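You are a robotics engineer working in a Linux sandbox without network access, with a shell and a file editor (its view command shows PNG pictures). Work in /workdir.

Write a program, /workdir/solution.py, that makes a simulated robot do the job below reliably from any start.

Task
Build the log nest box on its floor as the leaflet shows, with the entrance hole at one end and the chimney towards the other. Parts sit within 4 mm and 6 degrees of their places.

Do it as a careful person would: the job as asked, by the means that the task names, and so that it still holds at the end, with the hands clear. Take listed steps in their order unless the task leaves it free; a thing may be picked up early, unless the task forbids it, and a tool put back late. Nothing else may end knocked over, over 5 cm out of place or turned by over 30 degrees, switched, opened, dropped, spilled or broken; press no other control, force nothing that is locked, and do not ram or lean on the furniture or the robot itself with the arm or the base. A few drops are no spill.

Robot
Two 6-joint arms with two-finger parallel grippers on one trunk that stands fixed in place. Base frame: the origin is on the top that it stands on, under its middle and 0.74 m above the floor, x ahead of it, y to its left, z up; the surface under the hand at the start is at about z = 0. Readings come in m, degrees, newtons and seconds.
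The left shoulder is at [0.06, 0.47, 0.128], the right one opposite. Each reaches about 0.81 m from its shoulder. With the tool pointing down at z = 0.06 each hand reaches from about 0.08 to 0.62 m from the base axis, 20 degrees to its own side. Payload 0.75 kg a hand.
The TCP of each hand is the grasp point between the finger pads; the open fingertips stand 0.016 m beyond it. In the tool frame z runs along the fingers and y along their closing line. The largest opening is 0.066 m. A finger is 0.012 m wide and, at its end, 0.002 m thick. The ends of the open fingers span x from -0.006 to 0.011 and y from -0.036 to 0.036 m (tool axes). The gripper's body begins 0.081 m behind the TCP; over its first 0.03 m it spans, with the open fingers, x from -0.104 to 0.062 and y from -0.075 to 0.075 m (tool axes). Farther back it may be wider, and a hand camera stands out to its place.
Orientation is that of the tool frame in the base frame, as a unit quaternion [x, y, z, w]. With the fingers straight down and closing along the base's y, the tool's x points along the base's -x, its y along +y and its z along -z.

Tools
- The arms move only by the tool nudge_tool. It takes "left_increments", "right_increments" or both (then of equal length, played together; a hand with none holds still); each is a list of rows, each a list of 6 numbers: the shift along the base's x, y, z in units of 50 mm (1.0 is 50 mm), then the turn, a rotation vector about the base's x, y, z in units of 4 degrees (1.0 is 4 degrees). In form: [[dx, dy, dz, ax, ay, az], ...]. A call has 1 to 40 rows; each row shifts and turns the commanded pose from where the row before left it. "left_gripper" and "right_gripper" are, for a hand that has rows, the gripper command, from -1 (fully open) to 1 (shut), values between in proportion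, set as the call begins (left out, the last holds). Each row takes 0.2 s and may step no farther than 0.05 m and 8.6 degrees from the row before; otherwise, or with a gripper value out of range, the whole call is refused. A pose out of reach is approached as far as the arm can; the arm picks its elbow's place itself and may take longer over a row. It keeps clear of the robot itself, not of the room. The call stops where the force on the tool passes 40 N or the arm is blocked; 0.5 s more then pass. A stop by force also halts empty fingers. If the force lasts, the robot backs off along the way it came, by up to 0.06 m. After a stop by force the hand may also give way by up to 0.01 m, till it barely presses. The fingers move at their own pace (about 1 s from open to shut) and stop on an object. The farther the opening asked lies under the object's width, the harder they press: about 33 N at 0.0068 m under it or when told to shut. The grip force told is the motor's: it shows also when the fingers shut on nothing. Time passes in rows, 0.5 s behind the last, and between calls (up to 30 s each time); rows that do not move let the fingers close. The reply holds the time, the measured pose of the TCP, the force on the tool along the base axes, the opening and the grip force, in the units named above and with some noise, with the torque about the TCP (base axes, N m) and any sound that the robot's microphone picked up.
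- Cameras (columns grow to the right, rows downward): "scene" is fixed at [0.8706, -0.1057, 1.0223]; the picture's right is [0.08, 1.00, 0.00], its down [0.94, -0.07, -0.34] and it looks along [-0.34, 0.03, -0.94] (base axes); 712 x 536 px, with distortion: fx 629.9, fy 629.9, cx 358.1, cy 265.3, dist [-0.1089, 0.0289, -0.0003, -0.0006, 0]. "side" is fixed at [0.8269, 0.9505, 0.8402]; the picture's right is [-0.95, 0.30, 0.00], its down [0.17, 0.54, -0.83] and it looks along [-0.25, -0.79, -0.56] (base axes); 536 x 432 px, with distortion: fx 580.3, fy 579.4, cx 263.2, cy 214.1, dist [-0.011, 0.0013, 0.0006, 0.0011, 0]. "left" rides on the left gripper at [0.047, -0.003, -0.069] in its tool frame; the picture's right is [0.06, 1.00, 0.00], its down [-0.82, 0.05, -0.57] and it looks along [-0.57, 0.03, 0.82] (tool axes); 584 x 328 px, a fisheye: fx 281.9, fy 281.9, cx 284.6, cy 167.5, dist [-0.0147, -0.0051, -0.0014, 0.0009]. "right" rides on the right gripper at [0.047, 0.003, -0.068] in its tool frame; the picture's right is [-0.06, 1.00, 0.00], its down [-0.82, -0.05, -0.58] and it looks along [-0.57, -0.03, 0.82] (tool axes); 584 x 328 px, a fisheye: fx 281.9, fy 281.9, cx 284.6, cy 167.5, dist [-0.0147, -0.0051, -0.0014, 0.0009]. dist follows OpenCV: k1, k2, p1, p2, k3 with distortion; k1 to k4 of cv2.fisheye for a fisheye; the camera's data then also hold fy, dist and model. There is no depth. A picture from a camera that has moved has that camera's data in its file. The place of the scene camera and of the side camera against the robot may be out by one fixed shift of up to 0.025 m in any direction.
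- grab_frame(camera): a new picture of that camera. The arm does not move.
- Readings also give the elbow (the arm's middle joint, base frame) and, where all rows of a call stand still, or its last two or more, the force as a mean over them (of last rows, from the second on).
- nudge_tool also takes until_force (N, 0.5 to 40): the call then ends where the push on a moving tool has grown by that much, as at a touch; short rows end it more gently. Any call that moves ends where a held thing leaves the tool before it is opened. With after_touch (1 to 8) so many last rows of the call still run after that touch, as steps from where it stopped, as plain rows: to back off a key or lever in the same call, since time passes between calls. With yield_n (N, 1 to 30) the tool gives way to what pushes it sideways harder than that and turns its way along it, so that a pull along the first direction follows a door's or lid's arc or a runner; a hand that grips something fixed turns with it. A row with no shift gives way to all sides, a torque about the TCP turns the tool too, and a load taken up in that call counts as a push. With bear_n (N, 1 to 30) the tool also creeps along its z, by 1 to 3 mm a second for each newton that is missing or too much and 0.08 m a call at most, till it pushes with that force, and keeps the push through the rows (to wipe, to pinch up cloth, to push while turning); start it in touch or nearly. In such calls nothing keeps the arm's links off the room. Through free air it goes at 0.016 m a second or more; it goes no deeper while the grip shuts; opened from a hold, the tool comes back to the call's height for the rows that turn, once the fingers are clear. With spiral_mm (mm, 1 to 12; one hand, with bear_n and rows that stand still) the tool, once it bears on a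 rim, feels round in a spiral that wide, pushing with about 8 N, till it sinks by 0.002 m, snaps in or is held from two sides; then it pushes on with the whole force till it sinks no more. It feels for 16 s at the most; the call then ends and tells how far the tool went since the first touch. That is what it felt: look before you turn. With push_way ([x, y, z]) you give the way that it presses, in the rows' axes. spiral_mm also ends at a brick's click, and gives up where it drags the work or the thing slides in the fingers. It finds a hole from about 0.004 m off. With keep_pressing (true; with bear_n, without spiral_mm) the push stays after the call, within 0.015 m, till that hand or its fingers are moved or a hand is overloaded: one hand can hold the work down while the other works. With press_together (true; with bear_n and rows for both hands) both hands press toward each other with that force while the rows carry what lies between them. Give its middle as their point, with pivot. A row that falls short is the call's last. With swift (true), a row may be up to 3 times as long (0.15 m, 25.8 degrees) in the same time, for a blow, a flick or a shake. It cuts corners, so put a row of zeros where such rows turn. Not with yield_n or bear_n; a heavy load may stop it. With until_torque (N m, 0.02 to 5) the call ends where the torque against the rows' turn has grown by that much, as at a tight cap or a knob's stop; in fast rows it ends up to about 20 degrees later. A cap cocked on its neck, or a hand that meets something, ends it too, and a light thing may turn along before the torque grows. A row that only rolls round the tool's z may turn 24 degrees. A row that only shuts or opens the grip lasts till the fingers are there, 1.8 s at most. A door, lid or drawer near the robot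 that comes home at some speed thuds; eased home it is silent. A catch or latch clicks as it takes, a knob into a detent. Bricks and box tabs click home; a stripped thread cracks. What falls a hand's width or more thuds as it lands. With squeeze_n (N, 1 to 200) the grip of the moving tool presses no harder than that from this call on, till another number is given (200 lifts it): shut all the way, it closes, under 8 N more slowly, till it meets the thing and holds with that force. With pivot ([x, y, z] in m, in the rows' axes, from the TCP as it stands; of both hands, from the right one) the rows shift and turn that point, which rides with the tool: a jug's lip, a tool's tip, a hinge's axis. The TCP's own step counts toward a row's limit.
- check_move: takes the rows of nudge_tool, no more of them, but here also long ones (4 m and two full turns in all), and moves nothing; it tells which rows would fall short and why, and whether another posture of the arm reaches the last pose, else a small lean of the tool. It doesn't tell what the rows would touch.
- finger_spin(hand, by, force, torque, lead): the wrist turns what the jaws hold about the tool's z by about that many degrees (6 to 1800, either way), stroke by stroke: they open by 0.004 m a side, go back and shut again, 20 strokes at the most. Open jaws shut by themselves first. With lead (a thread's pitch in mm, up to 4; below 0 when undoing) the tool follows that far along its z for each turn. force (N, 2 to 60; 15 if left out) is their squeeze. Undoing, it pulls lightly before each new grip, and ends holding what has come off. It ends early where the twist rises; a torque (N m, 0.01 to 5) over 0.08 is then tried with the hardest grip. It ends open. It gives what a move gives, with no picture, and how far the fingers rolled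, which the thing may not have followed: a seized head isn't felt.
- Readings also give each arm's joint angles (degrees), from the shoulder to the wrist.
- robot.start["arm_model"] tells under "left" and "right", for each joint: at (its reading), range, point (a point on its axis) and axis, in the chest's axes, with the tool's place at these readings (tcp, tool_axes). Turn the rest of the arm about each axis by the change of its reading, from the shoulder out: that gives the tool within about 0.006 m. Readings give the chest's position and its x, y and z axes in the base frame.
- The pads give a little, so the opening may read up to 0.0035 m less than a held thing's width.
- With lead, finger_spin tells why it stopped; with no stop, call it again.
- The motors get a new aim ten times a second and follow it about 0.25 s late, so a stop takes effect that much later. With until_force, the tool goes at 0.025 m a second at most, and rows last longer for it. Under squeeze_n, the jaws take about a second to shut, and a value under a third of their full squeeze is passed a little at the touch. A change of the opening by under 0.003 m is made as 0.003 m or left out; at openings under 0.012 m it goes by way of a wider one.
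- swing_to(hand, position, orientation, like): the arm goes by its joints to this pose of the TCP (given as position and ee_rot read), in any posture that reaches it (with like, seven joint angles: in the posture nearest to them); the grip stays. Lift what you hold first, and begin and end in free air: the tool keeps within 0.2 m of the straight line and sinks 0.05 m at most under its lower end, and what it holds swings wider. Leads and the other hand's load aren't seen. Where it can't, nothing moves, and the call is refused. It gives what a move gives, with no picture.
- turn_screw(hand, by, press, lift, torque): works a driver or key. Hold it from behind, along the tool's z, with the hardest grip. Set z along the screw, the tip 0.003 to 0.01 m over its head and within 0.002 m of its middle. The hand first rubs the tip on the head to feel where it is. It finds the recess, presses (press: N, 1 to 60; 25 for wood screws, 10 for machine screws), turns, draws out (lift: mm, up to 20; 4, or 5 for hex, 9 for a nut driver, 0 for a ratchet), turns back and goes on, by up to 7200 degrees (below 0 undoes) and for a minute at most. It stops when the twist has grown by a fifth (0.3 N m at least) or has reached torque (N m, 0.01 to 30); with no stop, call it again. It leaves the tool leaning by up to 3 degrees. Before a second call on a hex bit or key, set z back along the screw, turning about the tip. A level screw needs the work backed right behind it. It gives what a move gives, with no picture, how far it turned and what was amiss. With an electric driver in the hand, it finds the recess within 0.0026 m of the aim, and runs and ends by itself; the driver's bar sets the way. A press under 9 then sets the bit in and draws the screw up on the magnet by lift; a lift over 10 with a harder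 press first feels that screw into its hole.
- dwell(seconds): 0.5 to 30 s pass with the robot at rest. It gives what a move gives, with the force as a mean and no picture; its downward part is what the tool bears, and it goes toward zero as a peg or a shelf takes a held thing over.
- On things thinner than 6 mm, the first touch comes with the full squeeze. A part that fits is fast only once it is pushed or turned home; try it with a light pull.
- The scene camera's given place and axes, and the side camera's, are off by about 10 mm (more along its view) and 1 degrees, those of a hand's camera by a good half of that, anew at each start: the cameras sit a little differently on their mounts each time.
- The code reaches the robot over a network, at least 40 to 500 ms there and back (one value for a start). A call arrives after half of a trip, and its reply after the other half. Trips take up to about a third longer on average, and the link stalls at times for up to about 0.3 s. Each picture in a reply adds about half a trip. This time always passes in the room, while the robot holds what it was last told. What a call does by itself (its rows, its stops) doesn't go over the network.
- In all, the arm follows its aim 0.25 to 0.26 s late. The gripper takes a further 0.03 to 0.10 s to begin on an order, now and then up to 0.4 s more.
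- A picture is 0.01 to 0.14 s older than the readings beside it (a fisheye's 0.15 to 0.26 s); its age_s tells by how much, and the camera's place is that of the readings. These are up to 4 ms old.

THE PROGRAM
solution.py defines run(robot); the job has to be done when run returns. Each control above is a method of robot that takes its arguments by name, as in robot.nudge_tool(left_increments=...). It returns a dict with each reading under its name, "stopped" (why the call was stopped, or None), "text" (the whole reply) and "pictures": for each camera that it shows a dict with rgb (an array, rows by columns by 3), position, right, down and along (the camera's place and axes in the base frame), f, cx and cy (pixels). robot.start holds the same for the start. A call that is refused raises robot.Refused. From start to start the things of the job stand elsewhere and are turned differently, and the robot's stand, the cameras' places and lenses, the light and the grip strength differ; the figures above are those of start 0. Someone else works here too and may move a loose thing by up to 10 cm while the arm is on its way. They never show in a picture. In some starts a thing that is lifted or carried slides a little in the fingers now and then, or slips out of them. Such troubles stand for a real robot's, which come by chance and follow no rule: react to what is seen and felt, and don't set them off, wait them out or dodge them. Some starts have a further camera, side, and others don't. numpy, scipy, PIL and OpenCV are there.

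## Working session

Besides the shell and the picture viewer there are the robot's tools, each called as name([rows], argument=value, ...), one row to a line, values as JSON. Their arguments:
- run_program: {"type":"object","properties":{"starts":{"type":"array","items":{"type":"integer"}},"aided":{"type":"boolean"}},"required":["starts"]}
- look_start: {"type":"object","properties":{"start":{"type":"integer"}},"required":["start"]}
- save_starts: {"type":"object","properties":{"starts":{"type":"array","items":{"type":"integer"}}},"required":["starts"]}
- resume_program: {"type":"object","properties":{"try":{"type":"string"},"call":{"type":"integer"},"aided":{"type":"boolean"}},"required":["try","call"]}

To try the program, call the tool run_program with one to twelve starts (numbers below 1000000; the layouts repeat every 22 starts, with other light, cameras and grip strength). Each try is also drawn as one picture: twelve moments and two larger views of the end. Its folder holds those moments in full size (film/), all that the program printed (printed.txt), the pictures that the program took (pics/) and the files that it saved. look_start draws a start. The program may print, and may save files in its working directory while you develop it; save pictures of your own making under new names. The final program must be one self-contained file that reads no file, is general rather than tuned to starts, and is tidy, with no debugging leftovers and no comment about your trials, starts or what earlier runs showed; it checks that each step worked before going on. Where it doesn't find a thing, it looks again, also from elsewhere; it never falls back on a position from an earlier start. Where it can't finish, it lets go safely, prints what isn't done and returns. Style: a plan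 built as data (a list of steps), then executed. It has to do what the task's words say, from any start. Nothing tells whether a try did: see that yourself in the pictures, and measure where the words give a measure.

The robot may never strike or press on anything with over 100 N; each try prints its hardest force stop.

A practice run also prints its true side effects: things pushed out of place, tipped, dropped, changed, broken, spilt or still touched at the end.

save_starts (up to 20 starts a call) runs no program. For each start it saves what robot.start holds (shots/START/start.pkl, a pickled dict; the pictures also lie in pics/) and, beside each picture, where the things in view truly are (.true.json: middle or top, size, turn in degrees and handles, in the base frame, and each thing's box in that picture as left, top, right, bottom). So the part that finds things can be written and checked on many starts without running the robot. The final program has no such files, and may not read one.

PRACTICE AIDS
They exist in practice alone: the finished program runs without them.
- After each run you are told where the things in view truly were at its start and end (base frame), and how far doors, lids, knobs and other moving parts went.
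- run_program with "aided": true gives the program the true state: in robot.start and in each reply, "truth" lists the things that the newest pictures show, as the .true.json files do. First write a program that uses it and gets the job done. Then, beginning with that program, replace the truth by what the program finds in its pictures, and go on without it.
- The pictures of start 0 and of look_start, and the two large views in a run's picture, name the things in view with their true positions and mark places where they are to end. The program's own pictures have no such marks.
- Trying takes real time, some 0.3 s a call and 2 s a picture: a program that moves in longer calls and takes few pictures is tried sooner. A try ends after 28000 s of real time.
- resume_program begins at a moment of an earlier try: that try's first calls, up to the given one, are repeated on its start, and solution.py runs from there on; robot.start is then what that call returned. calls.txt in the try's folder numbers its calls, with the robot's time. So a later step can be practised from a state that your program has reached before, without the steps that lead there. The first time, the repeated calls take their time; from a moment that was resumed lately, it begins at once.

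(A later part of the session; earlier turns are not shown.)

run_program(starts=[177,178,179,180,181,182,183,184,185,186,187], aided=false)

```text
start 177: the program ran to its end; ended at 1007 s after 615 calls; force stops 0; side effects: none; picture: runs/033_start177/film.png
truly, at the start (base frame, m): nest box floor middle [0.44, -0.07, 0.027], turned 90.0 degrees; notched log middle [0.572, -0.215, 0.024], turned -180.0 degrees; notched log middle [0.572, -0.268, 0.024], turned -180.0 degrees; notched log middle [0.572, -0.321, 0.024], turned -180.0 degrees; notched log middle [0.609, -0.388, 0.024], turned 177.0 degrees; notched log middle [0.572, -0.427, 0.024], turned -180.0 degrees; notched log middle [0.572, -0.48, 0.024], turned -180.0 degrees; notched log middle [0.455, -0.295, 0.024], turned 90.0 degrees; notched log middle [0.415, -0.327, 0.024], turned -91.0 degrees; notched log middle [0.64, -0.07, 0.024], turned 90.0 degrees; notched log middle [0.585, -0.07, 0.024], turned 90.0 degrees; notched log middle [0.64, 0.13, 0.024], turned 90.0 degrees; notched log middle [0.43, 0.067, 0.024], turned -180.0 degrees; entrance gable middle [0.553, 0.275, 0.05], turned -92.0 degrees; plain gable middle [0.35, -0.295, 0.05], turned 90.0 degrees; ridge pole middle [0.43, 0.122, 0.02], turned 90.0 degrees
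truly, at the end (base frame, m): nest box floor middle [0.44, -0.07, 0.027], turned 90.0 degrees; notched log middle [0.441, -0.127, 0.054], turned -180.0 degrees; notched log middle [0.385, -0.071, 0.066], turned -90.0 degrees; notched log middle [0.441, -0.015, 0.078], turned -180.0 degrees; notched log middle [0.497, -0.07, 0.09], turned -90.0 degrees; notched log middle [0.385, -0.07, 0.09], turned -90.0 degrees; notched log middle [0.441, -0.127, 0.101], turned -180.0 degrees; notched log middle [0.497, -0.071, 0.066], turned 90.0 degrees; notched log middle [0.442, -0.127, 0.078], turned -180.0 degrees; notched log middle [0.441, -0.015, 0.054], turned -180.0 degrees; notched log middle [0.385, -0.07, 0.042], turned 90.0 degrees; notched log middle [0.441, -0.015, 0.101], turned 0.0 degrees; notched log middle [0.497, -0.07, 0.042], turned 90.0 degrees; entrance gable middle [0.497, -0.07, 0.14], turned -90.0 degrees; plain gable middle [0.385, -0.071, 0.14], turned 90.0 degrees; ridge pole middle [0.442, -0.071, 0.169], turned -90.0 degrees
Stage 2: the fingers met something on their way to the log.
The nest box is built. No part is seen more than 3.5 mm beside its place.

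start 178: the program ran to its end; ended at 712 s after 376 calls; force stops 0; side effects: none; picture: runs/033_start178/film.png
truly, at the start (base frame, m): nest box floor middle [0.428, -0.069, 0.027], turned 179.0 degrees; notched log middle [0.572, -0.215, 0.024], turned 180.0 degrees; notched log middle [0.572, -0.268, 0.024], turned 180.0 degrees; notched log middle [0.572, -0.321, 0.024], turned 180.0 degrees; notched log middle [0.572, -0.374, 0.024], turned 180.0 degrees; notched log middle [0.572, -0.427, 0.024], turned 180.0 degrees; notched log middle [0.572, -0.48, 0.024], turned 180.0 degrees; notched log middle [0.455, -0.295, 0.024], turned 90.0 degrees; notched log middle [0.403, -0.295, 0.024], turned 90.0 degrees; notched log middle [0.64, -0.07, 0.024], turned 90.0 degrees; notched log middle [0.585, -0.07, 0.024], turned 90.0 degrees; notched log middle [0.64, 0.13, 0.024], turned 90.0 degrees; notched log middle [0.43, 0.067, 0.024], turned 180.0 degrees; entrance gable middle [0.585, 0.13, 0.05], turned 90.0 degrees; plain gable middle [0.35, -0.295, 0.05], turned 90.0 degrees; ridge pole middle [0.43, 0.122, 0.02], turned 90.0 degrees
truly, at the end (base frame, m): nest box floor middle [0.428, -0.068, 0.027], turned 179.0 degrees; notched log middle [0.373, -0.067, 0.054], turned -91.0 degrees; notched log middle [0.373, -0.067, 0.078], turned -91.0 degrees; notched log middle [0.485, -0.069, 0.078], turned -91.0 degrees; notched log middle [0.428, -0.125, 0.09], turned 179.0 degrees; notched log middle [0.563, -0.363, 0.024], turned -178.0 degrees; notched log middle [0.572, -0.48, 0.024], turned 180.0 degrees; notched log middle [0.43, -0.012, 0.066], turned 179.0 degrees; notched log middle [0.428, -0.124, 0.066], turned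 -1.0 degrees; notched log middle [0.485, -0.069, 0.054], turned 89.0 degrees; notched log middle [0.43, -0.012, 0.042], turned -1.0 degrees; notched log middle [0.43, -0.013, 0.09], turned 179.0 degrees; notched log middle [0.428, -0.124, 0.042], turned -1.0 degrees; entrance gable middle [0.484, 0.49, 0.038], turned 150.0 degrees; plain gable middle [0.35, -0.295, 0.05], turned 90.0 degrees; ridge pole middle [0.43, 0.122, 0.02], turned 90.0 degrees
Stage 2: the fingers met something on their way to the log.
Stage 6: the log is not where it was.
Stage 7: no log can be brought to its place.
Stage 7: no log can be brought to its place.
Stage 7: no log can be brought to its place.
Stage 7: no log can be brought to its place.
Stage 7: no log can be brought to its place.
Stage 7: no log can be brought to its place.
Stage 7: no log can be brought to its place.
Stage 7: no log can be brought to its place.
Stage 7: no log can be brought to its place.
Stage 7: no log can be brought to its place.
Stage 7: no log can be brought to its place.
Stage 7: no log can be brought to its place.
Stage 7: no log can be brought to its place.
Stage 7: no log can be brought to its place.
Stage 7: no log can be brought to its place.
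Stage 7: no log can be brought to its place.
Not done: the log of stage 7.
Not done: the log of stage 7.
Not done: the entrance gable of stage 8.
Not done: the plain gable of stage 8.
Not done: the ridge pole of stage 9.
Not done: the roof of stage 10.
Not done: the chimney of stage 11.

start 179: the program ran to its end; ended at 1065 s after 603 calls; force stops 0; side effects: none; picture: runs/033_start179/film.png
truly, at the start (base frame, m): nest box floor middle [0.439, -0.069, 0.027], turned 91.0 degrees; notched log middle [0.574, -0.211, 0.024], turned -179.0 degrees; notched log middle [0.575, -0.264, 0.024], turned -179.0 degrees; notched log middle [0.576, -0.317, 0.024], turned -179.0 degrees; notched log middle [0.577, -0.37, 0.024], turned -179.0 degrees; notched log middle [0.578, -0.423, 0.024], turned -179.0 degrees; notched log middle [0.579, -0.476, 0.024], turned -179.0 degrees; notched log middle [0.458, -0.294, 0.024], turned 91.0 degrees; notched log middle [0.406, -0.295, 0.024], turned 91.0 degrees; notched log middle [0.639, -0.065, 0.024], turned 91.0 degrees; notched log middle [0.584, -0.066, 0.024], turned 91.0 degrees; notched log middle [0.635, 0.135, 0.024], turned 91.0 degrees; notched log middle [0.426, 0.068, 0.024], turned -179.0 degrees; entrance gable middle [0.564, 0.312, 0.05], turned -77.0 degrees; plain gable middle [0.3, -0.36, 0.046], turned -151.0 degrees; ridge pole middle [0.425, 0.123, 0.02], turned 91.0 degrees
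truly, at the end (base frame, m): nest box floor middle [0.439, -0.069, 0.027], turned 91.0 degrees; notched log middle [0.441, -0.124, 0.054], turned -179.0 degrees; notched log middle [0.441, -0.124, 0.078], turned -179.0 degrees; notched log middle [0.496, -0.067, 0.09], turned -89.0 degrees; notched log middle [0.384, -0.07, 0.09], turned -89.0 degrees; notched log middle [0.44, -0.125, 0.101], turned -179.0 degrees; notched log middle [0.438, -0.013, 0.101], turned -179.0 degrees; notched log middle [0.496, -0.068, 0.066], turned -89.0 degrees; notched log middle [0.384, -0.07, 0.066], turned 91.0 degrees; notched log middle [0.439, -0.013, 0.054], turned -179.0 degrees; notched log middle [0.384, -0.069, 0.042], turned 91.0 degrees; notched log middle [0.439, -0.012, 0.078], turned -179.0 degrees; notched log middle [0.496, -0.067, 0.042], turned 91.0 degrees; entrance gable middle [0.495, -0.068, 0.14], turned -89.0 degrees; plain gable middle [0.383, -0.069, 0.14], turned -89.0 degrees; ridge pole middle [0.44, -0.068, 0.169], turned -89.0 degrees
The nest box is built. No part is seen more than 1.8 mm beside its place.

start 180: the program ran to its end; ended at 1168 s after 721 calls; force stops 0; side effects: none; picture: runs/033_start180/film.png
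truly, at the start (base frame, m): nest box floor middle [0.44, -0.07, 0.027], turned 90.0 degrees; notched log middle [0.572, -0.215, 0.024], turned 180.0 degrees; notched log middle [0.572, -0.268, 0.024], turned 180.0 degrees; notched log middle [0.572, -0.321, 0.024], turned 180.0 degrees; notched log middle [0.572, -0.374, 0.024], turned 180.0 degrees; notched log middle [0.572, -0.427, 0.024], turned 180.0 degrees; notched log middle [0.572, -0.48, 0.024], turned 180.0 degrees; notched log middle [0.446, -0.284, 0.024], turned -92.0 degrees; notched log middle [0.403, -0.295, 0.024], turned 90.0 degrees; notched log middle [0.64, -0.07, 0.024], turned 90.0 degrees; notched log middle [0.585, -0.07, 0.024], turned 90.0 degrees; notched log middle [0.64, 0.13, 0.024], turned 90.0 degrees; notched log middle [0.43, 0.067, 0.024], turned 180.0 degrees; entrance gable middle [0.57, 0.152, 0.05], turned -76.0 degrees; plain gable middle [0.35, -0.295, 0.05], turned 90.0 degrees; ridge pole middle [0.43, 0.122, 0.02], turned 90.0 degrees
truly, at the end (base frame, m): nest box floor middle [0.44, -0.07, 0.027], turned 90.0 degrees; notched log middle [0.441, -0.125, 0.054], turned -180.0 degrees; notched log middle [0.441, -0.125, 0.078], turned -180.0 degrees; notched log middle [0.441, -0.013, 0.078], turned 0.0 degrees; notched log middle [0.385, -0.069, 0.09], turned -90.0 degrees; notched log middle [0.441, -0.125, 0.101], turned -180.0 degrees; notched log middle [0.442, -0.013, 0.101], turned 0.0 degrees; notched log middle [0.497, -0.069, 0.066], turned 90.0 degrees; notched log middle [0.385, -0.07, 0.066], turned 90.0 degrees; notched log middle [0.441, -0.013, 0.054], turned 180.0 degrees; notched log middle [0.385, -0.069, 0.042], turned 90.0 degrees; notched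 log middle [0.497, -0.069, 0.09], turned 90.0 degrees; notched log middle [0.497, -0.069, 0.042], turned 90.0 degrees; entrance gable middle [0.497, -0.069, 0.14], turned -90.0 degrees; plain gable middle [0.385, -0.069, 0.14], turned 90.0 degrees; ridge pole middle [0.441, -0.069, 0.169], turned -90.0 degrees
The nest box is built. No part is seen more than 1.6 mm beside its place.

start 181: the program ran to its end; ended at 1152 s after 725 calls; force stops 0; side effects: none; picture: runs/033_start181/film.png
truly, at the start (base frame, m): nest box floor middle [0.44, -0.07, 0.027], turned 90.0 degrees; notched log middle [0.572, -0.215, 0.024], turned -180.0 degrees; notched log middle [0.572, -0.268, 0.024], turned -180.0 degrees; notched log middle [0.572, -0.321, 0.024], turned -180.0 degrees; notched log middle [0.572, -0.374, 0.024], turned -180.0 degrees; notched log middle [0.506, -0.424, 0.024], turned -180.0 degrees; notched log middle [0.572, -0.48, 0.024], turned -180.0 degrees; notched log middle [0.455, -0.295, 0.024], turned 90.0 degrees; notched log middle [0.403, -0.295, 0.024], turned 90.0 degrees; notched log middle [0.64, -0.07, 0.024], turned 90.0 degrees; notched log middle [0.585, -0.07, 0.024], turned 90.0 degrees; notched log middle [0.64, 0.13, 0.024], turned 90.0 degrees; notched log middle [0.441, 0.065, 0.024], turned 174.0 degrees; entrance gable middle [0.558, 0.153, 0.05], turned -85.0 degrees; plain gable middle [0.35, -0.295, 0.05], turned 90.0 degrees; ridge pole middle [0.43, 0.122, 0.02], turned 90.0 degrees
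truly, at the end (base frame, m): nest box floor middle [0.44, -0.069, 0.027], turned 90.0 degrees; notched log middle [0.442, -0.125, 0.054], turned 180.0 degrees; notched log middle [0.441, -0.125, 0.078], turned 180.0 degrees; notched log middle [0.496, -0.069, 0.09], turned -90.0 degrees; notched log middle [0.385, -0.069, 0.09], turned -90.0 degrees; notched log middle [0.44, -0.125, 0.101], turned 179.0 degrees; notched log middle [0.441, -0.013, 0.101], turned 179.0 degrees; notched log middle [0.497, -0.069, 0.066], turned -90.0 degrees; notched log middle [0.385, -0.069, 0.066], turned 90.0 degrees; notched log middle [0.441, -0.013, 0.054], turned 180.0 degrees; notched log middle [0.385, -0.069, 0.042], turned 90.0 degrees; notched log middle [0.441, -0.013, 0.078], turned -180.0 degrees; notched log middle [0.497, -0.069, 0.042], turned 90.0 degrees; entrance gable middle [0.496, -0.069, 0.14], turned -91.0 degrees; plain gable middle [0.384, -0.068, 0.14], turned 89.0 degrees; ridge pole middle [0.439, -0.069, 0.169], turned -91.0 degrees
Stage 11: the left arm cannot reach that far.
The nest box is built. No part is seen more than 2.7 mm beside its place.

start 182: the program ran to its end; ended at 958 s after 623 calls; force stops 0; side effects: none; picture: runs/033_start182/film.png
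truly, at the start (base frame, m): nest box floor middle [0.435, -0.077, 0.027], turned 91.0 degrees; notched log middle [0.57, -0.22, 0.024], turned -179.0 degrees; notched log middle [0.571, -0.273, 0.024], turned -179.0 degrees; notched log middle [0.572, -0.326, 0.024], turned -179.0 degrees; notched log middle [0.594, -0.378, 0.024], turned -167.0 degrees; notched log middle [0.573, -0.432, 0.024], turned -179.0 degrees; notched log middle [0.565, -0.476, 0.024], turned -179.0 degrees; notched log middle [0.454, -0.302, 0.024], turned 91.0 degrees; notched log middle [0.402, -0.303, 0.024], turned 91.0 degrees; notched log middle [0.635, -0.074, 0.024], turned 91.0 degrees; notched log middle [0.58, -0.075, 0.024], turned 91.0 degrees; notched log middle [0.632, 0.126, 0.024], turned 91.0 degrees; notched log middle [0.423, 0.06, 0.024], turned -179.0 degrees; entrance gable middle [0.577, 0.125, 0.05], turned 91.0 degrees; plain gable middle [0.331, -0.352, 0.05], turned -88.0 degrees; ridge pole middle [0.422, 0.115, 0.02], turned 91.0 degrees
truly, at the end (base frame, m): nest box floor middle [0.436, -0.077, 0.027], turned 91.0 degrees; notched log middle [0.438, -0.133, 0.054], turned -179.0 degrees; notched log middle [0.438, -0.133, 0.078], turned -179.0 degrees; notched log middle [0.435, -0.021, 0.078], turned -179.0 degrees; notched log middle [0.38, -0.078, 0.09], turned -89.0 degrees; notched log middle [0.437, -0.134, 0.101], turned -179.0 degrees; notched log middle [0.435, -0.022, 0.101], turned -179.0 degrees; notched log middle [0.493, -0.076, 0.066], turned -89.0 degrees; notched log middle [0.381, -0.078, 0.066], turned 91.0 degrees; notched log middle [0.435, -0.021, 0.054], turned -179.0 degrees; notched log middle [0.38, -0.078, 0.042],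 turned 91.0 degrees; notched log middle [0.492, -0.076, 0.09], turned 91.0 degrees; notched log middle [0.492, -0.076, 0.042], turned 91.0 degrees; entrance gable middle [0.492, -0.077, 0.14], turned 91.0 degrees; plain gable middle [0.38, -0.079, 0.14], turned -89.0 degrees; ridge pole middle [0.436, -0.078, 0.169], turned -89.0 degrees
The nest box is built. No part is seen more than 2.4 mm beside its place.

start 183: the program ran to its end; ended at 1078 s after 685 calls; force stops 0; side effects: none; picture: runs/033_start183/film.png
truly, at the start (base frame, m): nest box floor middle [0.44, -0.07, 0.027], turned 90.0 degrees; notched log middle [0.572, -0.215, 0.024], turned 180.0 degrees; notched log middle [0.572, -0.268, 0.024], turned 180.0 degrees; notched log middle [0.572, -0.321, 0.024], turned 180.0 degrees; notched log middle [0.572, -0.374, 0.024], turned 180.0 degrees; notched log middle [0.572, -0.427, 0.024], turned 180.0 degrees; notched log middle [0.572, -0.48, 0.024], turned 180.0 degrees; notched log middle [0.455, -0.295, 0.024], turned 90.0 degrees; notched log middle [0.403, -0.295, 0.024], turned 90.0 degrees; notched log middle [0.659, -0.099, 0.024], turned 87.0 degrees; notched log middle [0.585, -0.07, 0.024], turned 90.0 degrees; notched log middle [0.64, 0.13, 0.024], turned 90.0 degrees; notched log middle [0.43, 0.067, 0.024], turned 180.0 degrees; entrance gable middle [0.585, 0.13, 0.05], turned 90.0 degrees; plain gable middle [0.35, -0.295, 0.05], turned 90.0 degrees; ridge pole middle [0.43, 0.122, 0.02], turned 90.0 degrees
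truly, at the end (base frame, m): nest box floor middle [0.44, -0.07, 0.027], turned 90.0 degrees; notched log middle [0.44, -0.126, 0.054], turned 180.0 degrees; notched log middle [0.44, -0.125, 0.078], turned 180.0 degrees; notched log middle [0.44, -0.013, 0.078], turned 180.0 degrees; notched log middle [0.497, -0.069, 0.09], turned -90.0 degrees; notched log middle [0.385, -0.068, 0.09], turned -90.0 degrees; notched log middle [0.441, -0.125, 0.101], turned 180.0 degrees; notched log middle [0.497, -0.07, 0.066], turned -90.0 degrees; notched log middle [0.384, -0.069, 0.066], turned 90.0 degrees; notched log middle [0.441, -0.014, 0.054], turned -180.0 degrees; notched log middle [0.384, -0.07, 0.042], turned 90.0 degrees; notched log middle [0.441, -0.013, 0.101], turned 0.0 degrees; notched log middle [0.496, -0.069, 0.042], turned -90.0 degrees; entrance gable middle [0.497, -0.069, 0.14], turned 90.0 degrees; plain gable middle [0.384, -0.069, 0.14], turned 90.0 degrees; ridge pole middle [0.441, -0.069, 0.169], turned -90.0 degrees
Stage 6: the right arm was stopped: stopped in row 6 (right hand): the held thing left the tool; the commanded pose is now the measured one.
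The nest box is built. No part is seen more than 1.9 mm beside its place.

start 184: the program ran to its end; ended at 1107 s after 722 calls; force stops 0; side effects: none; picture: runs/033_start184/film.png
truly, at the start (base frame, m): nest box floor middle [0.44, -0.07, 0.027], turned 90.0 degrees; notched log middle [0.572, -0.215, 0.024], turned 180.0 degrees; notched log middle [0.572, -0.268, 0.024], turned 180.0 degrees; notched log middle [0.572, -0.321, 0.024], turned 180.0 degrees; notched log middle [0.572, -0.374, 0.024], turned 180.0 degrees; notched log middle [0.558, -0.411, 0.024], turned -1.0 degrees; notched log middle [0.607, -0.455, 0.024], turned 178.0 degrees; notched log middle [0.462, -0.276, 0.024], turned 90.0 degrees; notched log middle [0.403, -0.295, 0.024], turned 90.0 degrees; notched log middle [0.64, -0.07, 0.024], turned 90.0 degrees; notched log middle [0.585, -0.07, 0.024], turned 90.0 degrees; notched log middle [0.64, 0.13, 0.024], turned 90.0 degrees; notched log middle [0.43, 0.067, 0.024], turned 180.0 degrees; entrance gable middle [0.585, 0.13, 0.05], turned 90.0 degrees; plain gable middle [0.35, -0.295, 0.05], turned 90.0 degrees; ridge pole middle [0.43, 0.122, 0.02], turned 90.0 degrees
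truly, at the end (base frame, m): nest box floor middle [0.44, -0.07, 0.027], turned 90.0 degrees; notched log middle [0.441, -0.125, 0.054], turned -180.0 degrees; notched log middle [0.441, -0.125, 0.078], turned 180.0 degrees; notched log middle [0.441, -0.013, 0.078], turned 0.0 degrees; notched log middle [0.497, -0.07, 0.09], turned -90.0 degrees; notched log middle [0.385, -0.07, 0.09], turned 90.0 degrees; notched log middle [0.441, -0.127, 0.101], turned 180.0 degrees; notched log middle [0.497, -0.07, 0.066], turned 90.0 degrees; notched log middle [0.385, -0.07, 0.066], turned 90.0 degrees; notched log middle [0.441, -0.013, 0.054], turned -180.0 degrees; notched log middle [0.385, -0.069, 0.042], turned 90.0 degrees; notched log middle [0.442, -0.015, 0.101], turned 180.0 degrees; notched log middle [0.497, -0.069, 0.042], turned 90.0 degrees; entrance gable middle [0.498, -0.071, 0.14], turned 90.0 degrees; plain gable middle [0.385, -0.071, 0.14], turned 90.0 degrees; ridge pole middle [0.442, -0.071, 0.169], turned -90.0 degrees
The nest box is built. No part is seen more than 5.5 mm beside its place.

start 185: the program ran to its end; ended at 1338 s after 884 calls; force stops 0; side effects: none; picture: runs/033_start185/film.png
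truly, at the start (base frame, m): nest box floor middle [0.44, -0.07, 0.027], turned 90.0 degrees; notched log middle [0.572, -0.215, 0.024], turned -180.0 degrees; notched log middle [0.572, -0.268, 0.024], turned -180.0 degrees; notched log middle [0.572, -0.321, 0.024], turned -180.0 degrees; notched log middle [0.572, -0.374, 0.024], turned -180.0 degrees; notched log middle [0.543, -0.422, 0.024], turned -172.0 degrees; notched log middle [0.572, -0.48, 0.024], turned -180.0 degrees; notched log middle [0.455, -0.295, 0.024], turned 90.0 degrees; notched log middle [0.403, -0.295, 0.024], turned 90.0 degrees; notched log middle [0.64, -0.07, 0.024], turned 90.0 degrees; notched log middle [0.585, -0.07, 0.024], turned 90.0 degrees; notched log middle [0.64, 0.13, 0.024], turned 90.0 degrees; notched log middle [0.43, 0.067, 0.024], turned -180.0 degrees; entrance gable middle [0.585, 0.13, 0.05], turned 90.0 degrees; plain gable middle [0.335, -0.385, 0.05], turned -82.0 degrees; ridge pole middle [0.43, 0.122, 0.02], turned 90.0 degrees
truly, at the end (base frame, m): nest box floor middle [0.44, -0.07, 0.027], turned 90.0 degrees; notched log middle [0.441, -0.127, 0.054], turned -180.0 degrees; notched log middle [0.44, -0.015, 0.101], turned -180.0 degrees; notched log middle [0.441, -0.016, 0.078], turned 0.0 degrees; notched log middle [0.497, -0.072, 0.09], turned -89.0 degrees; notched log middle [0.385, -0.072, 0.09], turned -90.0 degrees; notched log middle [0.441, -0.127, 0.101], turned -180.0 degrees; notched log middle [0.497, -0.071, 0.066], turned -90.0 degrees; notched log middle [0.385, -0.072, 0.066], turned 90.0 degrees; notched log middle [0.441, -0.015, 0.054], turned -180.0 degrees; notched log middle [0.385, -0.071, 0.042], turned 90.0 degrees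; notched log middle [0.441, -0.128, 0.078], turned 0.0 degrees; notched log middle [0.497, -0.07, 0.042], turned 90.0 degrees; entrance gable middle [0.497, -0.071, 0.14], turned 90.0 degrees; plain gable middle [0.385, -0.071, 0.14], turned -90.0 degrees; ridge pole middle [0.44, -0.071, 0.169], turned -90.0 degrees
Stage 5: the right arm was stopped: stopped in row 7 (right hand): the held thing left the tool; the commanded pose is now the measured one.
Stage 9: the left arm was stopped: stopped in row 5 (left hand): the held thing left the tool; the commanded pose is now the measured one.
The nest box is built. No part is seen more than 3.2 mm beside its place.

start 186: the program ran to its end; ended at 1174 s after 763 calls; force stops 0; side effects: none; picture: runs/033_start186/film.png
truly, at the start (base frame, m): nest box floor middle [0.44, -0.07, 0.027], turned 90.0 degrees; notched log middle [0.572, -0.215, 0.024], turned -180.0 degrees; notched log middle [0.572, -0.268, 0.024], turned -180.0 degrees; notched log middle [0.572, -0.321, 0.024], turned -180.0 degrees; notched log middle [0.572, -0.374, 0.024], turned -180.0 degrees; notched log middle [0.572, -0.427, 0.024], turned -180.0 degrees; notched log middle [0.572, -0.48, 0.024], turned -180.0 degrees; notched log middle [0.455, -0.295, 0.024], turned 90.0 degrees; notched log middle [0.403, -0.295, 0.024], turned 90.0 degrees; notched log middle [0.64, -0.07, 0.024], turned 90.0 degrees; notched log middle [0.585, -0.07, 0.024], turned 90.0 degrees; notched log middle [0.64, 0.13, 0.024], turned 90.0 degrees; notched log middle [0.43, 0.067, 0.024], turned -180.0 degrees; entrance gable middle [0.587, 0.143, 0.05], turned 102.0 degrees; plain gable middle [0.35, -0.295, 0.05], turned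 90.0 degrees; ridge pole middle [0.43, 0.122, 0.02], turned 90.0 degrees
truly, at the end (base frame, m): nest box floor middle [0.441, -0.071, 0.027], turned 90.0 degrees; notched log middle [0.442, -0.126, 0.054], turned -180.0 degrees; notched log middle [0.441, -0.127, 0.078], turned -180.0 degrees; notched log middle [0.441, -0.015, 0.078], turned -180.0 degrees; notched log middle [0.497, -0.071, 0.09], turned -90.0 degrees; notched log middle [0.385, -0.072, 0.09], turned -90.0 degrees; notched log middle [0.441, -0.128, 0.101], turned -180.0 degrees; notched log middle [0.497, -0.07, 0.066], turned 90.0 degrees; notched log middle [0.385, -0.071, 0.066], turned 90.0 degrees; notched log middle [0.441, -0.014, 0.054], turned 0.0 degrees; notched log middle [0.385, -0.071, 0.042], turned 90.0 degrees; notched log middle [0.441, -0.016, 0.101], turned -180.0 degrees; notched log middle [0.497, -0.07, 0.042], turned 90.0 degrees; entrance gable middle [0.498, -0.073, 0.14], turned 90.0 degrees; plain gable middle [0.385, -0.073, 0.14], turned 90.0 degrees; ridge pole middle [0.441, -0.073, 0.169], turned -90.0 degrees
Stage 3: the right arm was stopped: stopped in row 7 (right hand): the held thing left the tool; the commanded pose is now the measured one.
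Stage 7: the fingers met something on their way to the log.
Stage 7: the fingers met something on their way to the log.
The nest box is built. No part is seen more than 2.6 mm beside its place.

start 187: the program ran to its end; ended at 656 s after 361 calls; force stops 0; side effects: none; picture: runs/033_start187/film.png
truly, at the start (base frame, m): nest box floor middle [0.417, -0.065, 0.027], turned 1.0 degrees; notched log middle [0.572, -0.215, 0.024], turned -180.0 degrees; notched log middle [0.572, -0.268, 0.024], turned -180.0 degrees; notched log middle [0.572, -0.321, 0.024], turned -180.0 degrees; notched log middle [0.572, -0.374, 0.024], turned -180.0 degrees; notched log middle [0.572, -0.427, 0.024], turned -180.0 degrees; notched log middle [0.572, -0.48, 0.024], turned -180.0 degrees; notched log middle [0.455, -0.295, 0.024], turned 90.0 degrees; notched log middle [0.375, -0.323, 0.024], turned -104.0 degrees; notched log middle [0.64, -0.07, 0.024], turned 90.0 degrees; notched log middle [0.585, -0.07, 0.024], turned 90.0 degrees; notched log middle [0.64, 0.13, 0.024], turned 90.0 degrees; notched log middle [0.43, 0.067, 0.024], turned -180.0 degrees; entrance gable middle [0.585, 0.13, 0.05], turned 90.0 degrees; plain gable middle [0.292, -0.377, 0.038], turned 102.0 degrees; ridge pole middle [0.43, 0.122, 0.02], turned 90.0 degrees
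truly, at the end (base frame, m): nest box floor middle [0.417, -0.065, 0.027], turned 1.0 degrees; notched log middle [0.362, -0.066, 0.054], turned -89.0 degrees; notched log middle [0.417, -0.009, 0.066], turned -179.0 degrees; notched log middle [0.592, -0.24, 0.024], turned -173.0 degrees; notched log middle [0.572, -0.374, 0.024], turned -180.0 degrees; notched log middle [0.474, -0.064, 0.078], turned -89.0 degrees; notched log middle [0.419, -0.121, 0.09], turned -179.0 degrees; notched log middle [0.419, -0.121, 0.066], turned 1.0 degrees; notched log middle [0.362, -0.066, 0.078], turned -89.0 degrees; notched log middle [0.474, -0.064, 0.054], turned 91.0 degrees; notched log middle [0.417, -0.008, 0.042], turned 1.0 degrees; notched log middle [0.417, -0.008, 0.09], turned -179.0 degrees; notched log middle [0.419, -0.12, 0.042], turned -179.0 degrees; entrance gable middle [0.481, 0.49, 0.038], turned 150.0 degrees; plain gable middle [0.292, -0.377, 0.038], turned 102.0 degrees; ridge pole middle [0.43, 0.122, 0.02], turned 90.0 degrees
Stage 5: the log is not where it was.
Stage 7: no log can be brought to its place.
Stage 7: no log can be brought to its place.
Stage 7: no log can be brought to its place.
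Stage 7: no log can be brought to its place.
Stage 7: no log can be brought to its place.
Stage 7: no log can be brought to its place.
Stage 7: no log can be brought to its place.
Stage 7: no log can be brought to its place.
Stage 7: no log can be brought to its place.
Stage 7: no log can be brought to its place.
Stage 7: no log can be brought to its place.
Stage 7: no log can be brought to its place.
Stage 7: no log can be brought to its place.
Stage 7: no log can be brought to its place.
Stage 7: no log can be brought to its place.
Stage 7: no log can be brought to its place.
Not done: the log of stage 7.
Not done: the log of stage 7.
Not done: the entrance gable of stage 8.
Not done: the plain gable of stage 8.
Not done: the ridge pole of stage 9.
Not done: the roof of stage 10.
Not done: the chimney of stage 11.
```

View /workdir/runs/033_start178/film.png

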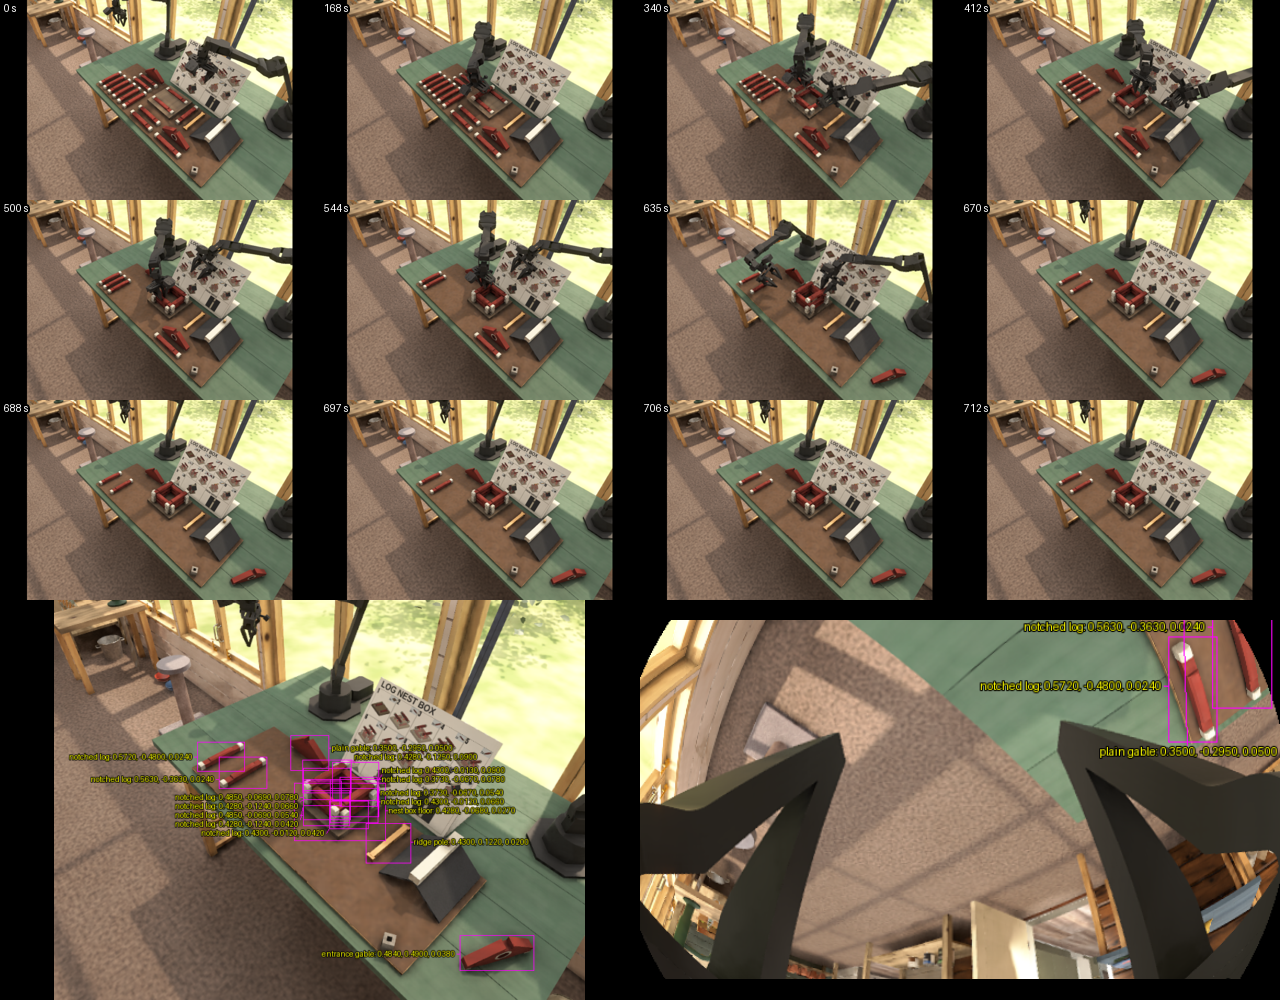

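```bash
cd /workdir; cat src/g_routes.py
```

```text
# ---------------------------------------------------------------- choosing grasps and routes

@dataclass(eq=False)
class Grasp:
    """The tool's pose in the frame of the thing that it holds, before and after the pads have squared that thing."""
    T: np.ndarray
    squared: np.ndarray
    thickness: float
    cost: float


LENS = np.array([(47, 0, -69)]) * MM
LEANS, CROSSES, SIDES = range(-60, 61, 10), (0, -12, 12, -24, 24, -32, 32), (turn("x", 90), turn("x", -90))


def grasps(kind, spots, thickness, crosses=(0,), leans=LEANS, frames=(UPRIGHT,)):
    """Grasps at these spots (mm along, mm up) that lean along the thing or across it, and leave the camera its view."""
    made, off_centre = [], 10 if kind == "roof" else 30
    for frame, (along, up), about, lean, cross in itertools.product(frames, spots, (0, 180), leans, crosses):
        spot = frame @ shift(along * MM, 0, max(up, abs(cross) / 6) * MM) @ turn("z", about)
        T, squared = (spot @ turn("x", tilt) @ turn("y", 180 - lean) @ pose(-PINCH) for tilt in (cross, 0))
        sight = SHAPES[kind].clearance(apply(squared, LENS), 35 * MM) / MM
        if sight > 18:
            cost = (along / off_centre) ** 2 + abs(cross) / 6 + (35 - sight) / 10
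            made.append(Grasp(T, squared if cross else T, thickness * MM, cost))
    return made


def bar_grasps(kind, alongs, up, thickness):
    return (grasps(kind, [(along, up) for along in alongs], thickness, CROSSES)
            + grasps(kind, [(along, 0) for along in alongs], thickness, frames=SIDES))


def gable_grasps(kind):
    """By its faces, or between its foot and its slot if it lies flat."""
    flat = [shift(z=29.8 * MM) @ side for side in SIDES]
    return (grasps(kind, [(0, 53), (-24, 50), (24, 50), (-46, 34), (46, 34)], 22, CROSSES)
            + grasps(kind, [(0, 8.5)], 59.5, (0,), (-10, 0, 10), flat)
            + grasps(kind, [(0, 4)], 59.5, (-12, 12), (-10, 0, 10), flat))


GRASPS = {
    "log": bar_grasps("log", (0, -16, 16, -32, 32), 1.5, 22),
    "plain gable": gable_grasps("plain gable"),
    "entrance gable": gable_grasps("entrance gable"),
    "ridge pole": bar_grasps("ridge pole", (0, -12, 12, -24, 24, -36, 36), 2.5, 16),
    "roof": grasps("roof", [(along, 82) for along in (0, -13, 13, -24, 24)], 28),
    "chimney": grasps("chimney", [(0, 0)], 25.5, leans=range(-180, 180, 10), frames=(UPRIGHT, turn("z", 90))),
}
APPROACH = 0, 15 * MM, 40 * MM
FINGERTIP, DIP = np.array([(8.2, 0, 16), (-2.4, 0, 16)]) * MM, shift(z=-14 * MM)
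RIM, IN_THE_OPEN = 17.6 * MM, 150 * MM
MEETING_POINTS = (0.33, 0.37, 0.41, 0.45), (-0.06, 0, 0.06), (0.2, 0.25, 0.29, 0.33)


def sideways(T):
    """Whether the fingers close along the z of the frame in which the tool has this pose."""
    return abs(T[2, 1]) > 0.6


def wrist_of(T):
    return apply(T, np.array([0, 0, -0.1]))


def cheapest(options, surcharge, most=7.0, patience=150):
    """The least costly of (cost, choice) pairs, once a surcharge that is slow to work out is added."""
    best = None
    for cost, choice in sorted(options, key=lambda option: option[0])[:patience]:
        if cost >= most:
            break
        total = cost + surcharge(choice)
        if total < most:
            most, best = total, choice
    return best


class Router:
    """Works out, for one thing and the places where it may go, how the hands can get it there."""

    def __init__(self, bench, thing, places=(), without=None):
        self.bench, self.thing, self.places = bench, thing, places
        self.around = bench.lying(thing, without)
        self.grasps = GRASPS[thing.kind]
        self.known = {}

    @staticmethod
    def strain(arm, at, T, most_tilt=66):
        """The cost of the arm's posture when it holds the thing at that pose."""
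        tool = at @ T
        tilt = np.arccos(np.clip(-tool[2, 2], -1, 1)) / DEG
        if tilt > most_tilt or sideways(tool) and most_tilt < 90:
            return np.inf
        return arm.strain(arm.joints_for(tool)) + 0.5 * (tilt / 55) ** 2

    def squeeze(self, arm, at, T, opening, ample=7 * MM):
        """The surcharge for how tightly the arm passes other things on its way down to the thing at that pose."""
        key = arm, at.tobytes(), T.tobytes(), opening
            things, board = self.around + [Thing(self.thing.kind, at)], self.bench.the("board")
            others = [other for other in self.around if other is not board]
            q, room = arm.posture(at @ T), 1.0
            for height in APPROACH:
                if room < 0.22:
                    break
                body = arm.body(arm.raised(q, height), opening)
                room = min(room, clearance(body[:2], others, ample) / ample,
                           clearance(body[2:], things + [TABLE], 15 * MM) / (15 * MM))
            self.known[key] = np.inf if room < 0.22 else (1 / room - 1) ** 2 + (1 - room)

    def opening(self, arm, grasp):
        """The surcharge for taking the thing as it lies, and how wide to open for that."""
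        options = [(min(grasp.thickness + spare * MM, FULL_WIDTH), cost)
                   for spare, cost in ((24, 0), (17, 0.2), (11, 0.7))]
        return min(((cost + self.squeeze(arm, self.thing.T, grasp.T, opening), opening) for opening, cost in options
                    if self.bench.headroom(self.thing.T @ grasp.T, opening) > 0.8 * MM), default=(np.inf, None))

    def reach(self, arm, T):
        return min(self.strain(arm, place, T) for place in self.places)

    def ends(self, arm, T, thickness):
        """The surcharge for setting the thing in its place with that grasp, and the place."""
        options = [(self.strain(arm, place, T), place) for place in self.places]
        ample = (16 if self.thing.kind == "ridge pole" else 7) * MM
        options = [(cost + self.squeeze(arm, place, T, thickness + 10 * MM, ample), place)
                   for cost, place in options if cost < np.inf]
        return min(options, key=lambda option: option[0], default=(np.inf, None))

    def caution(self, arm, grasp):
        """The surcharge for a grasp that is like one with which the arm has failed to take the thing."""
        failed = [twins(thing.kind, np.eye(4)) @ other.T
                  for thing, hand, other in self.bench.failures if thing is self.thing and hand is arm]
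        return sum(1.5 * np.exp(-(min(distance(grasp.T, T)[1] for T in alike) / 20) ** 2) for alike in failed)

    def takes(self):
        """The arms and grasps that reach the thing as it lies, with their costs; none if something lies on it."""
        if "takes" not in self.known:
            pinned = clearance([Thing(self.thing.kind, shift(z=rise * MM) @ self.thing.T) for rise in (8, 20, 40)],
                               [other for other in self.bench.loose() if other in self.around], MM) < -3 * MM
            options = [(grasp.cost + self.strain(arm, self.thing.T, grasp.T) + self.caution(arm, grasp), (arm, grasp))
                       for arm in self.bench.arms for grasp in self.grasps if not pinned]
            self.known["takes"] = [option for option in options if option[0] < np.inf]
        return self.known["takes"]

    def receivers(self, arm, at_worst=np.inf):
        """The grasps from above, with the cost of reaching the place with them."""
        if (arm, at_worst) not in self.known:
            options = [(grasp.cost + min(at_worst, self.reach(arm, grasp.T)), grasp)
                       for grasp in self.grasps if grasp.T is grasp.squared and not sideways(grasp.T)]
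            self.known[arm, at_worst] = [option for option in options if option[0] < np.inf]
        return self.known[arm, at_worst]

    def place_is_open(self):
        options = [(cost, (arm, grasp.T, grasp.thickness))
                   for arm in self.bench.arms for cost, grasp in self.receivers(arm)]
        return cheapest(options, lambda choice: self.ends(*choice)[0], 10) is not None

    def direct(self):
        """An arm and a grasp that serve both to take the thing and to set it in its place."""
        def surcharge(choice):
            arm, grasp = choice
            cost = self.opening(arm, grasp)[0]
            if cost == np.inf:
                return cost
            return cost + self.ends(arm, grasp.squared, grasp.thickness)[0] - self.reach(arm, grasp.squared)

        options = [(cost + self.reach(arm, grasp.squared), (arm, grasp)) for cost, (arm, grasp) in self.takes()]
        return cheapest(options, surcharge, 6.5)

    def apart(self, T, thickness, grasp):
        """The surcharge for how near two hands come that hold the thing at once."""
        key = T.tobytes(), grasp
            gone = T @ shift(z=-30 * MM) if sideways(T) else shift(z=30 * MM) @ T
            pairs = [(gone, grasp.T)] + [(T, shift(z=rise * MM) @ grasp.T) for rise in (0, 28, 55)]
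            openings = min(thickness + 20 * MM, FULL_WIDTH), grasp.thickness + 24 * MM
            room = min(clearance(*map(gripper, pair, openings), 25 * MM) for pair in pairs)
            self.known[key] = np.inf if room < 7 * MM else 0.6 * (25 * MM / room - 1) ** 2

    def taker(self, giver, T, thickness, most):
        """The cost and the grasp with which the other arm can take the thing over, to seat it or just to right it."""
        arm, at_worst = giver.other, 3 if sideways(T) else np.inf

        def surcharge(grasp):
            cost = self.apart(T, thickness, grasp)
            if cost == np.inf:
                return cost
            seating = min(at_worst, self.ends(arm, grasp.T, grasp.thickness)[0])
            return cost + seating - min(at_worst, self.reach(arm, grasp.T))

        facing = {grasp: cost + self.caution(arm, grasp) for cost, grasp in self.receivers(arm, at_worst)
                  if np.linalg.norm(wrist_of(grasp.T) - wrist_of(T)) > 0.11}
        grasp = cheapest(zip(facing.values(), facing), surcharge, most, 40)
        return (np.inf, None) if grasp is None else (facing[grasp] + surcharge(grasp), grasp)

    def relay(self):
        """An arm and a grasp with which to take the thing so that the other arm can take it over."""
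        def surcharge(choice):
            arm, grasp = choice
            cost = self.opening(arm, grasp)[0]
            return cost if cost == np.inf else cost + self.taker(arm, grasp.squared, grasp.thickness, 7)[0]

        options = [(cost, (arm, grasp)) for cost, (arm, grasp) in self.takes()
                   if sideways(grasp.T) or abs(wrist_of(grasp.T)[0]) > 55 * MM and self.receivers(arm.other)]
        return cheapest(options, surcharge, 12, 40)

    def any_grasp(self):
        return cheapest(self.takes(), lambda choice: self.opening(*choice)[0], 12, 400)

    def hook(self):
        """An arm, a pose of its shut fingers over the gap between the thing and the box, and the way out from there."""
        at, floor, options = self.thing.T, self.bench.the("floor"), []
        side = max((floor.T @ turn("z", degrees) for degrees in range(0, 360, 90)),
                   key=lambda T: T[:3, 0] @ (self.thing.middle - floor.middle))
        skin = apply(inverse(side) @ at, self.thing.shape.skin)
        for share in 0.5, 0.15, 0.85:
            along = skin[:, 1].min() + share * np.ptp(skin[:, 1])
            section = skin[np.abs(skin[:, 1] - along) < 8 * MM]
            spot = np.array([section[:, 0].min() - 5 * MM, along, max(RIM, *section[:, 2]) + 4 * MM])
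            way = pose((IN_THE_OPEN - spot[0]) * side[:3, 0])
            after = Thing(self.thing.kind, shift(z=6 * MM) @ way @ at)
            if spot[0] > IN_THE_OPEN - 15 * MM or clearance([after], self.around) < 0:
                continue
            for yaw, lean, roll in itertools.product(range(0, 360, 20), (15, 30, 45), range(0, 360, 30)):
                tool = tool_pose(0, 0, 0, yaw, lean) @ turn("z", roll)
                lowest = min(apply(tool, FINGERTIP), key=lambda corner: corner[2])
                T = inverse(at) @ pose(apply(side, spot) - lowest) @ tool
                touch = Grasp(T, T, 0, 6 * abs(share - 0.5))
                options += [(touch.cost + self.caution(arm, touch) + self.strain(arm, at, T), (arm, touch, way))
                            for arm in self.bench.arms]

        def surcharge(choice):
            arm, touch, way = choice
            cost = self.strain(arm, way @ DIP @ at, touch.T) + self.strain(arm, DIP @ at, touch.T)
            if cost == np.inf or clearance(gripper(DIP @ at @ touch.T, 0)[2:], self.around) < 5 * MM:
                return np.inf
            return cost / 2 + self.squeeze(arm, at, touch.T, 0) + self.squeeze(arm, way @ DIP @ at, touch.T, 0)

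        return cheapest(options, surcharge, 12, 1500)

    def meeting(self, giver, grasp):
        """Where in the air the giver should hold the thing for the other arm."""
        taker, held = giver.other, inverse(giver.grip)
        between = shift(*-(apply(held, PINCH) + apply(grasp.T, PINCH)) / 2)
        options = []
        for x, y, z, yaw in itertools.product(*MEETING_POINTS, range(0, 360, 15)):
            at = shift(x, y, z) @ turn("z", yaw) @ between
            cost = self.strain(giver, at, held, 110)
            options.append((cost + self.strain(taker, at, grasp.T) if cost < np.inf else cost, at))

        def surcharge(at):
            giving, taking = giver.body(giver.joints_for(at @ held)), taker.body(taker.joints_for(at @ grasp.T))
            room = min(clearance(giving + taking + [Thing(self.thing.kind, at)], self.around, 50 * MM),
                       clearance(giving[3:], taking, 50 * MM), clearance(giving, taking[3:], 50 * MM))
            return np.inf if room < 24 * MM else 2 * (1 - room / (50 * MM))

        return cheapest(options, surcharge, 10)

    def spot(self, arm, away_from=None):
        """A spot on or beside the board to put the thing down on, well within reach and with room all round."""
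        board, held = self.bench.the("board"), inverse(arm.grip)
        rest = levelled(turn("z", -heading(self.thing.T)) @ pose(rotation=self.thing.T[:3, :3]))
        others = [other for other in self.around if other is not board]
        next_grasps = [(cost, hand, grasp) for hand in self.bench.arms if self.places
                       for cost, grasp in sorted(self.receivers(hand), key=lambda option: option[0])[:8]]
        options = []
        xs, ys, far_edge = np.linspace(-0.14, 0.14, 8), np.linspace(-0.56, 0.56, 33), board.T[0, 3] + 0.17
        for x, y, yaw in itertools.product(xs, ys, range(0, 360, 30)):
            thing = Thing(self.thing.kind, board.T @ shift(x, y) @ turn("z", yaw) @ rest)
            reach = np.linalg.norm(thing.T[:3, 3] - arm.shoulder)
            if reach < 0.65 and lay(thing, board) and apply(thing.T, thing.shape.corners)[:, 0].max() < far_edge:
                near = 0 if away_from is None else 40 * max(0, 0.2 - np.linalg.norm(thing.middle - away_from))
                beside = abs(y) > board.shape.high[1]
                options.append((self.strain(arm, thing.T, held) + 8 * abs(reach - 0.45) + near + beside, thing))

        def surcharge(thing):
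            room = clearance([thing], others, 60 * MM)
            if room < 10 * MM:
                return np.inf
            onward = min([self.strain(hand, thing.T, grasp.T) + cost for cost, hand, grasp in next_grasps] + [3])
            tight = min(9, self.squeeze(arm, thing.T, held, arm.thickness + 10 * MM))
            return 5 * (1 - room / (60 * MM)) + tight + onward * bool(next_grasps)

        thing = cheapest(options, surcharge, 19, len(options))
        return thing and thing.T
```

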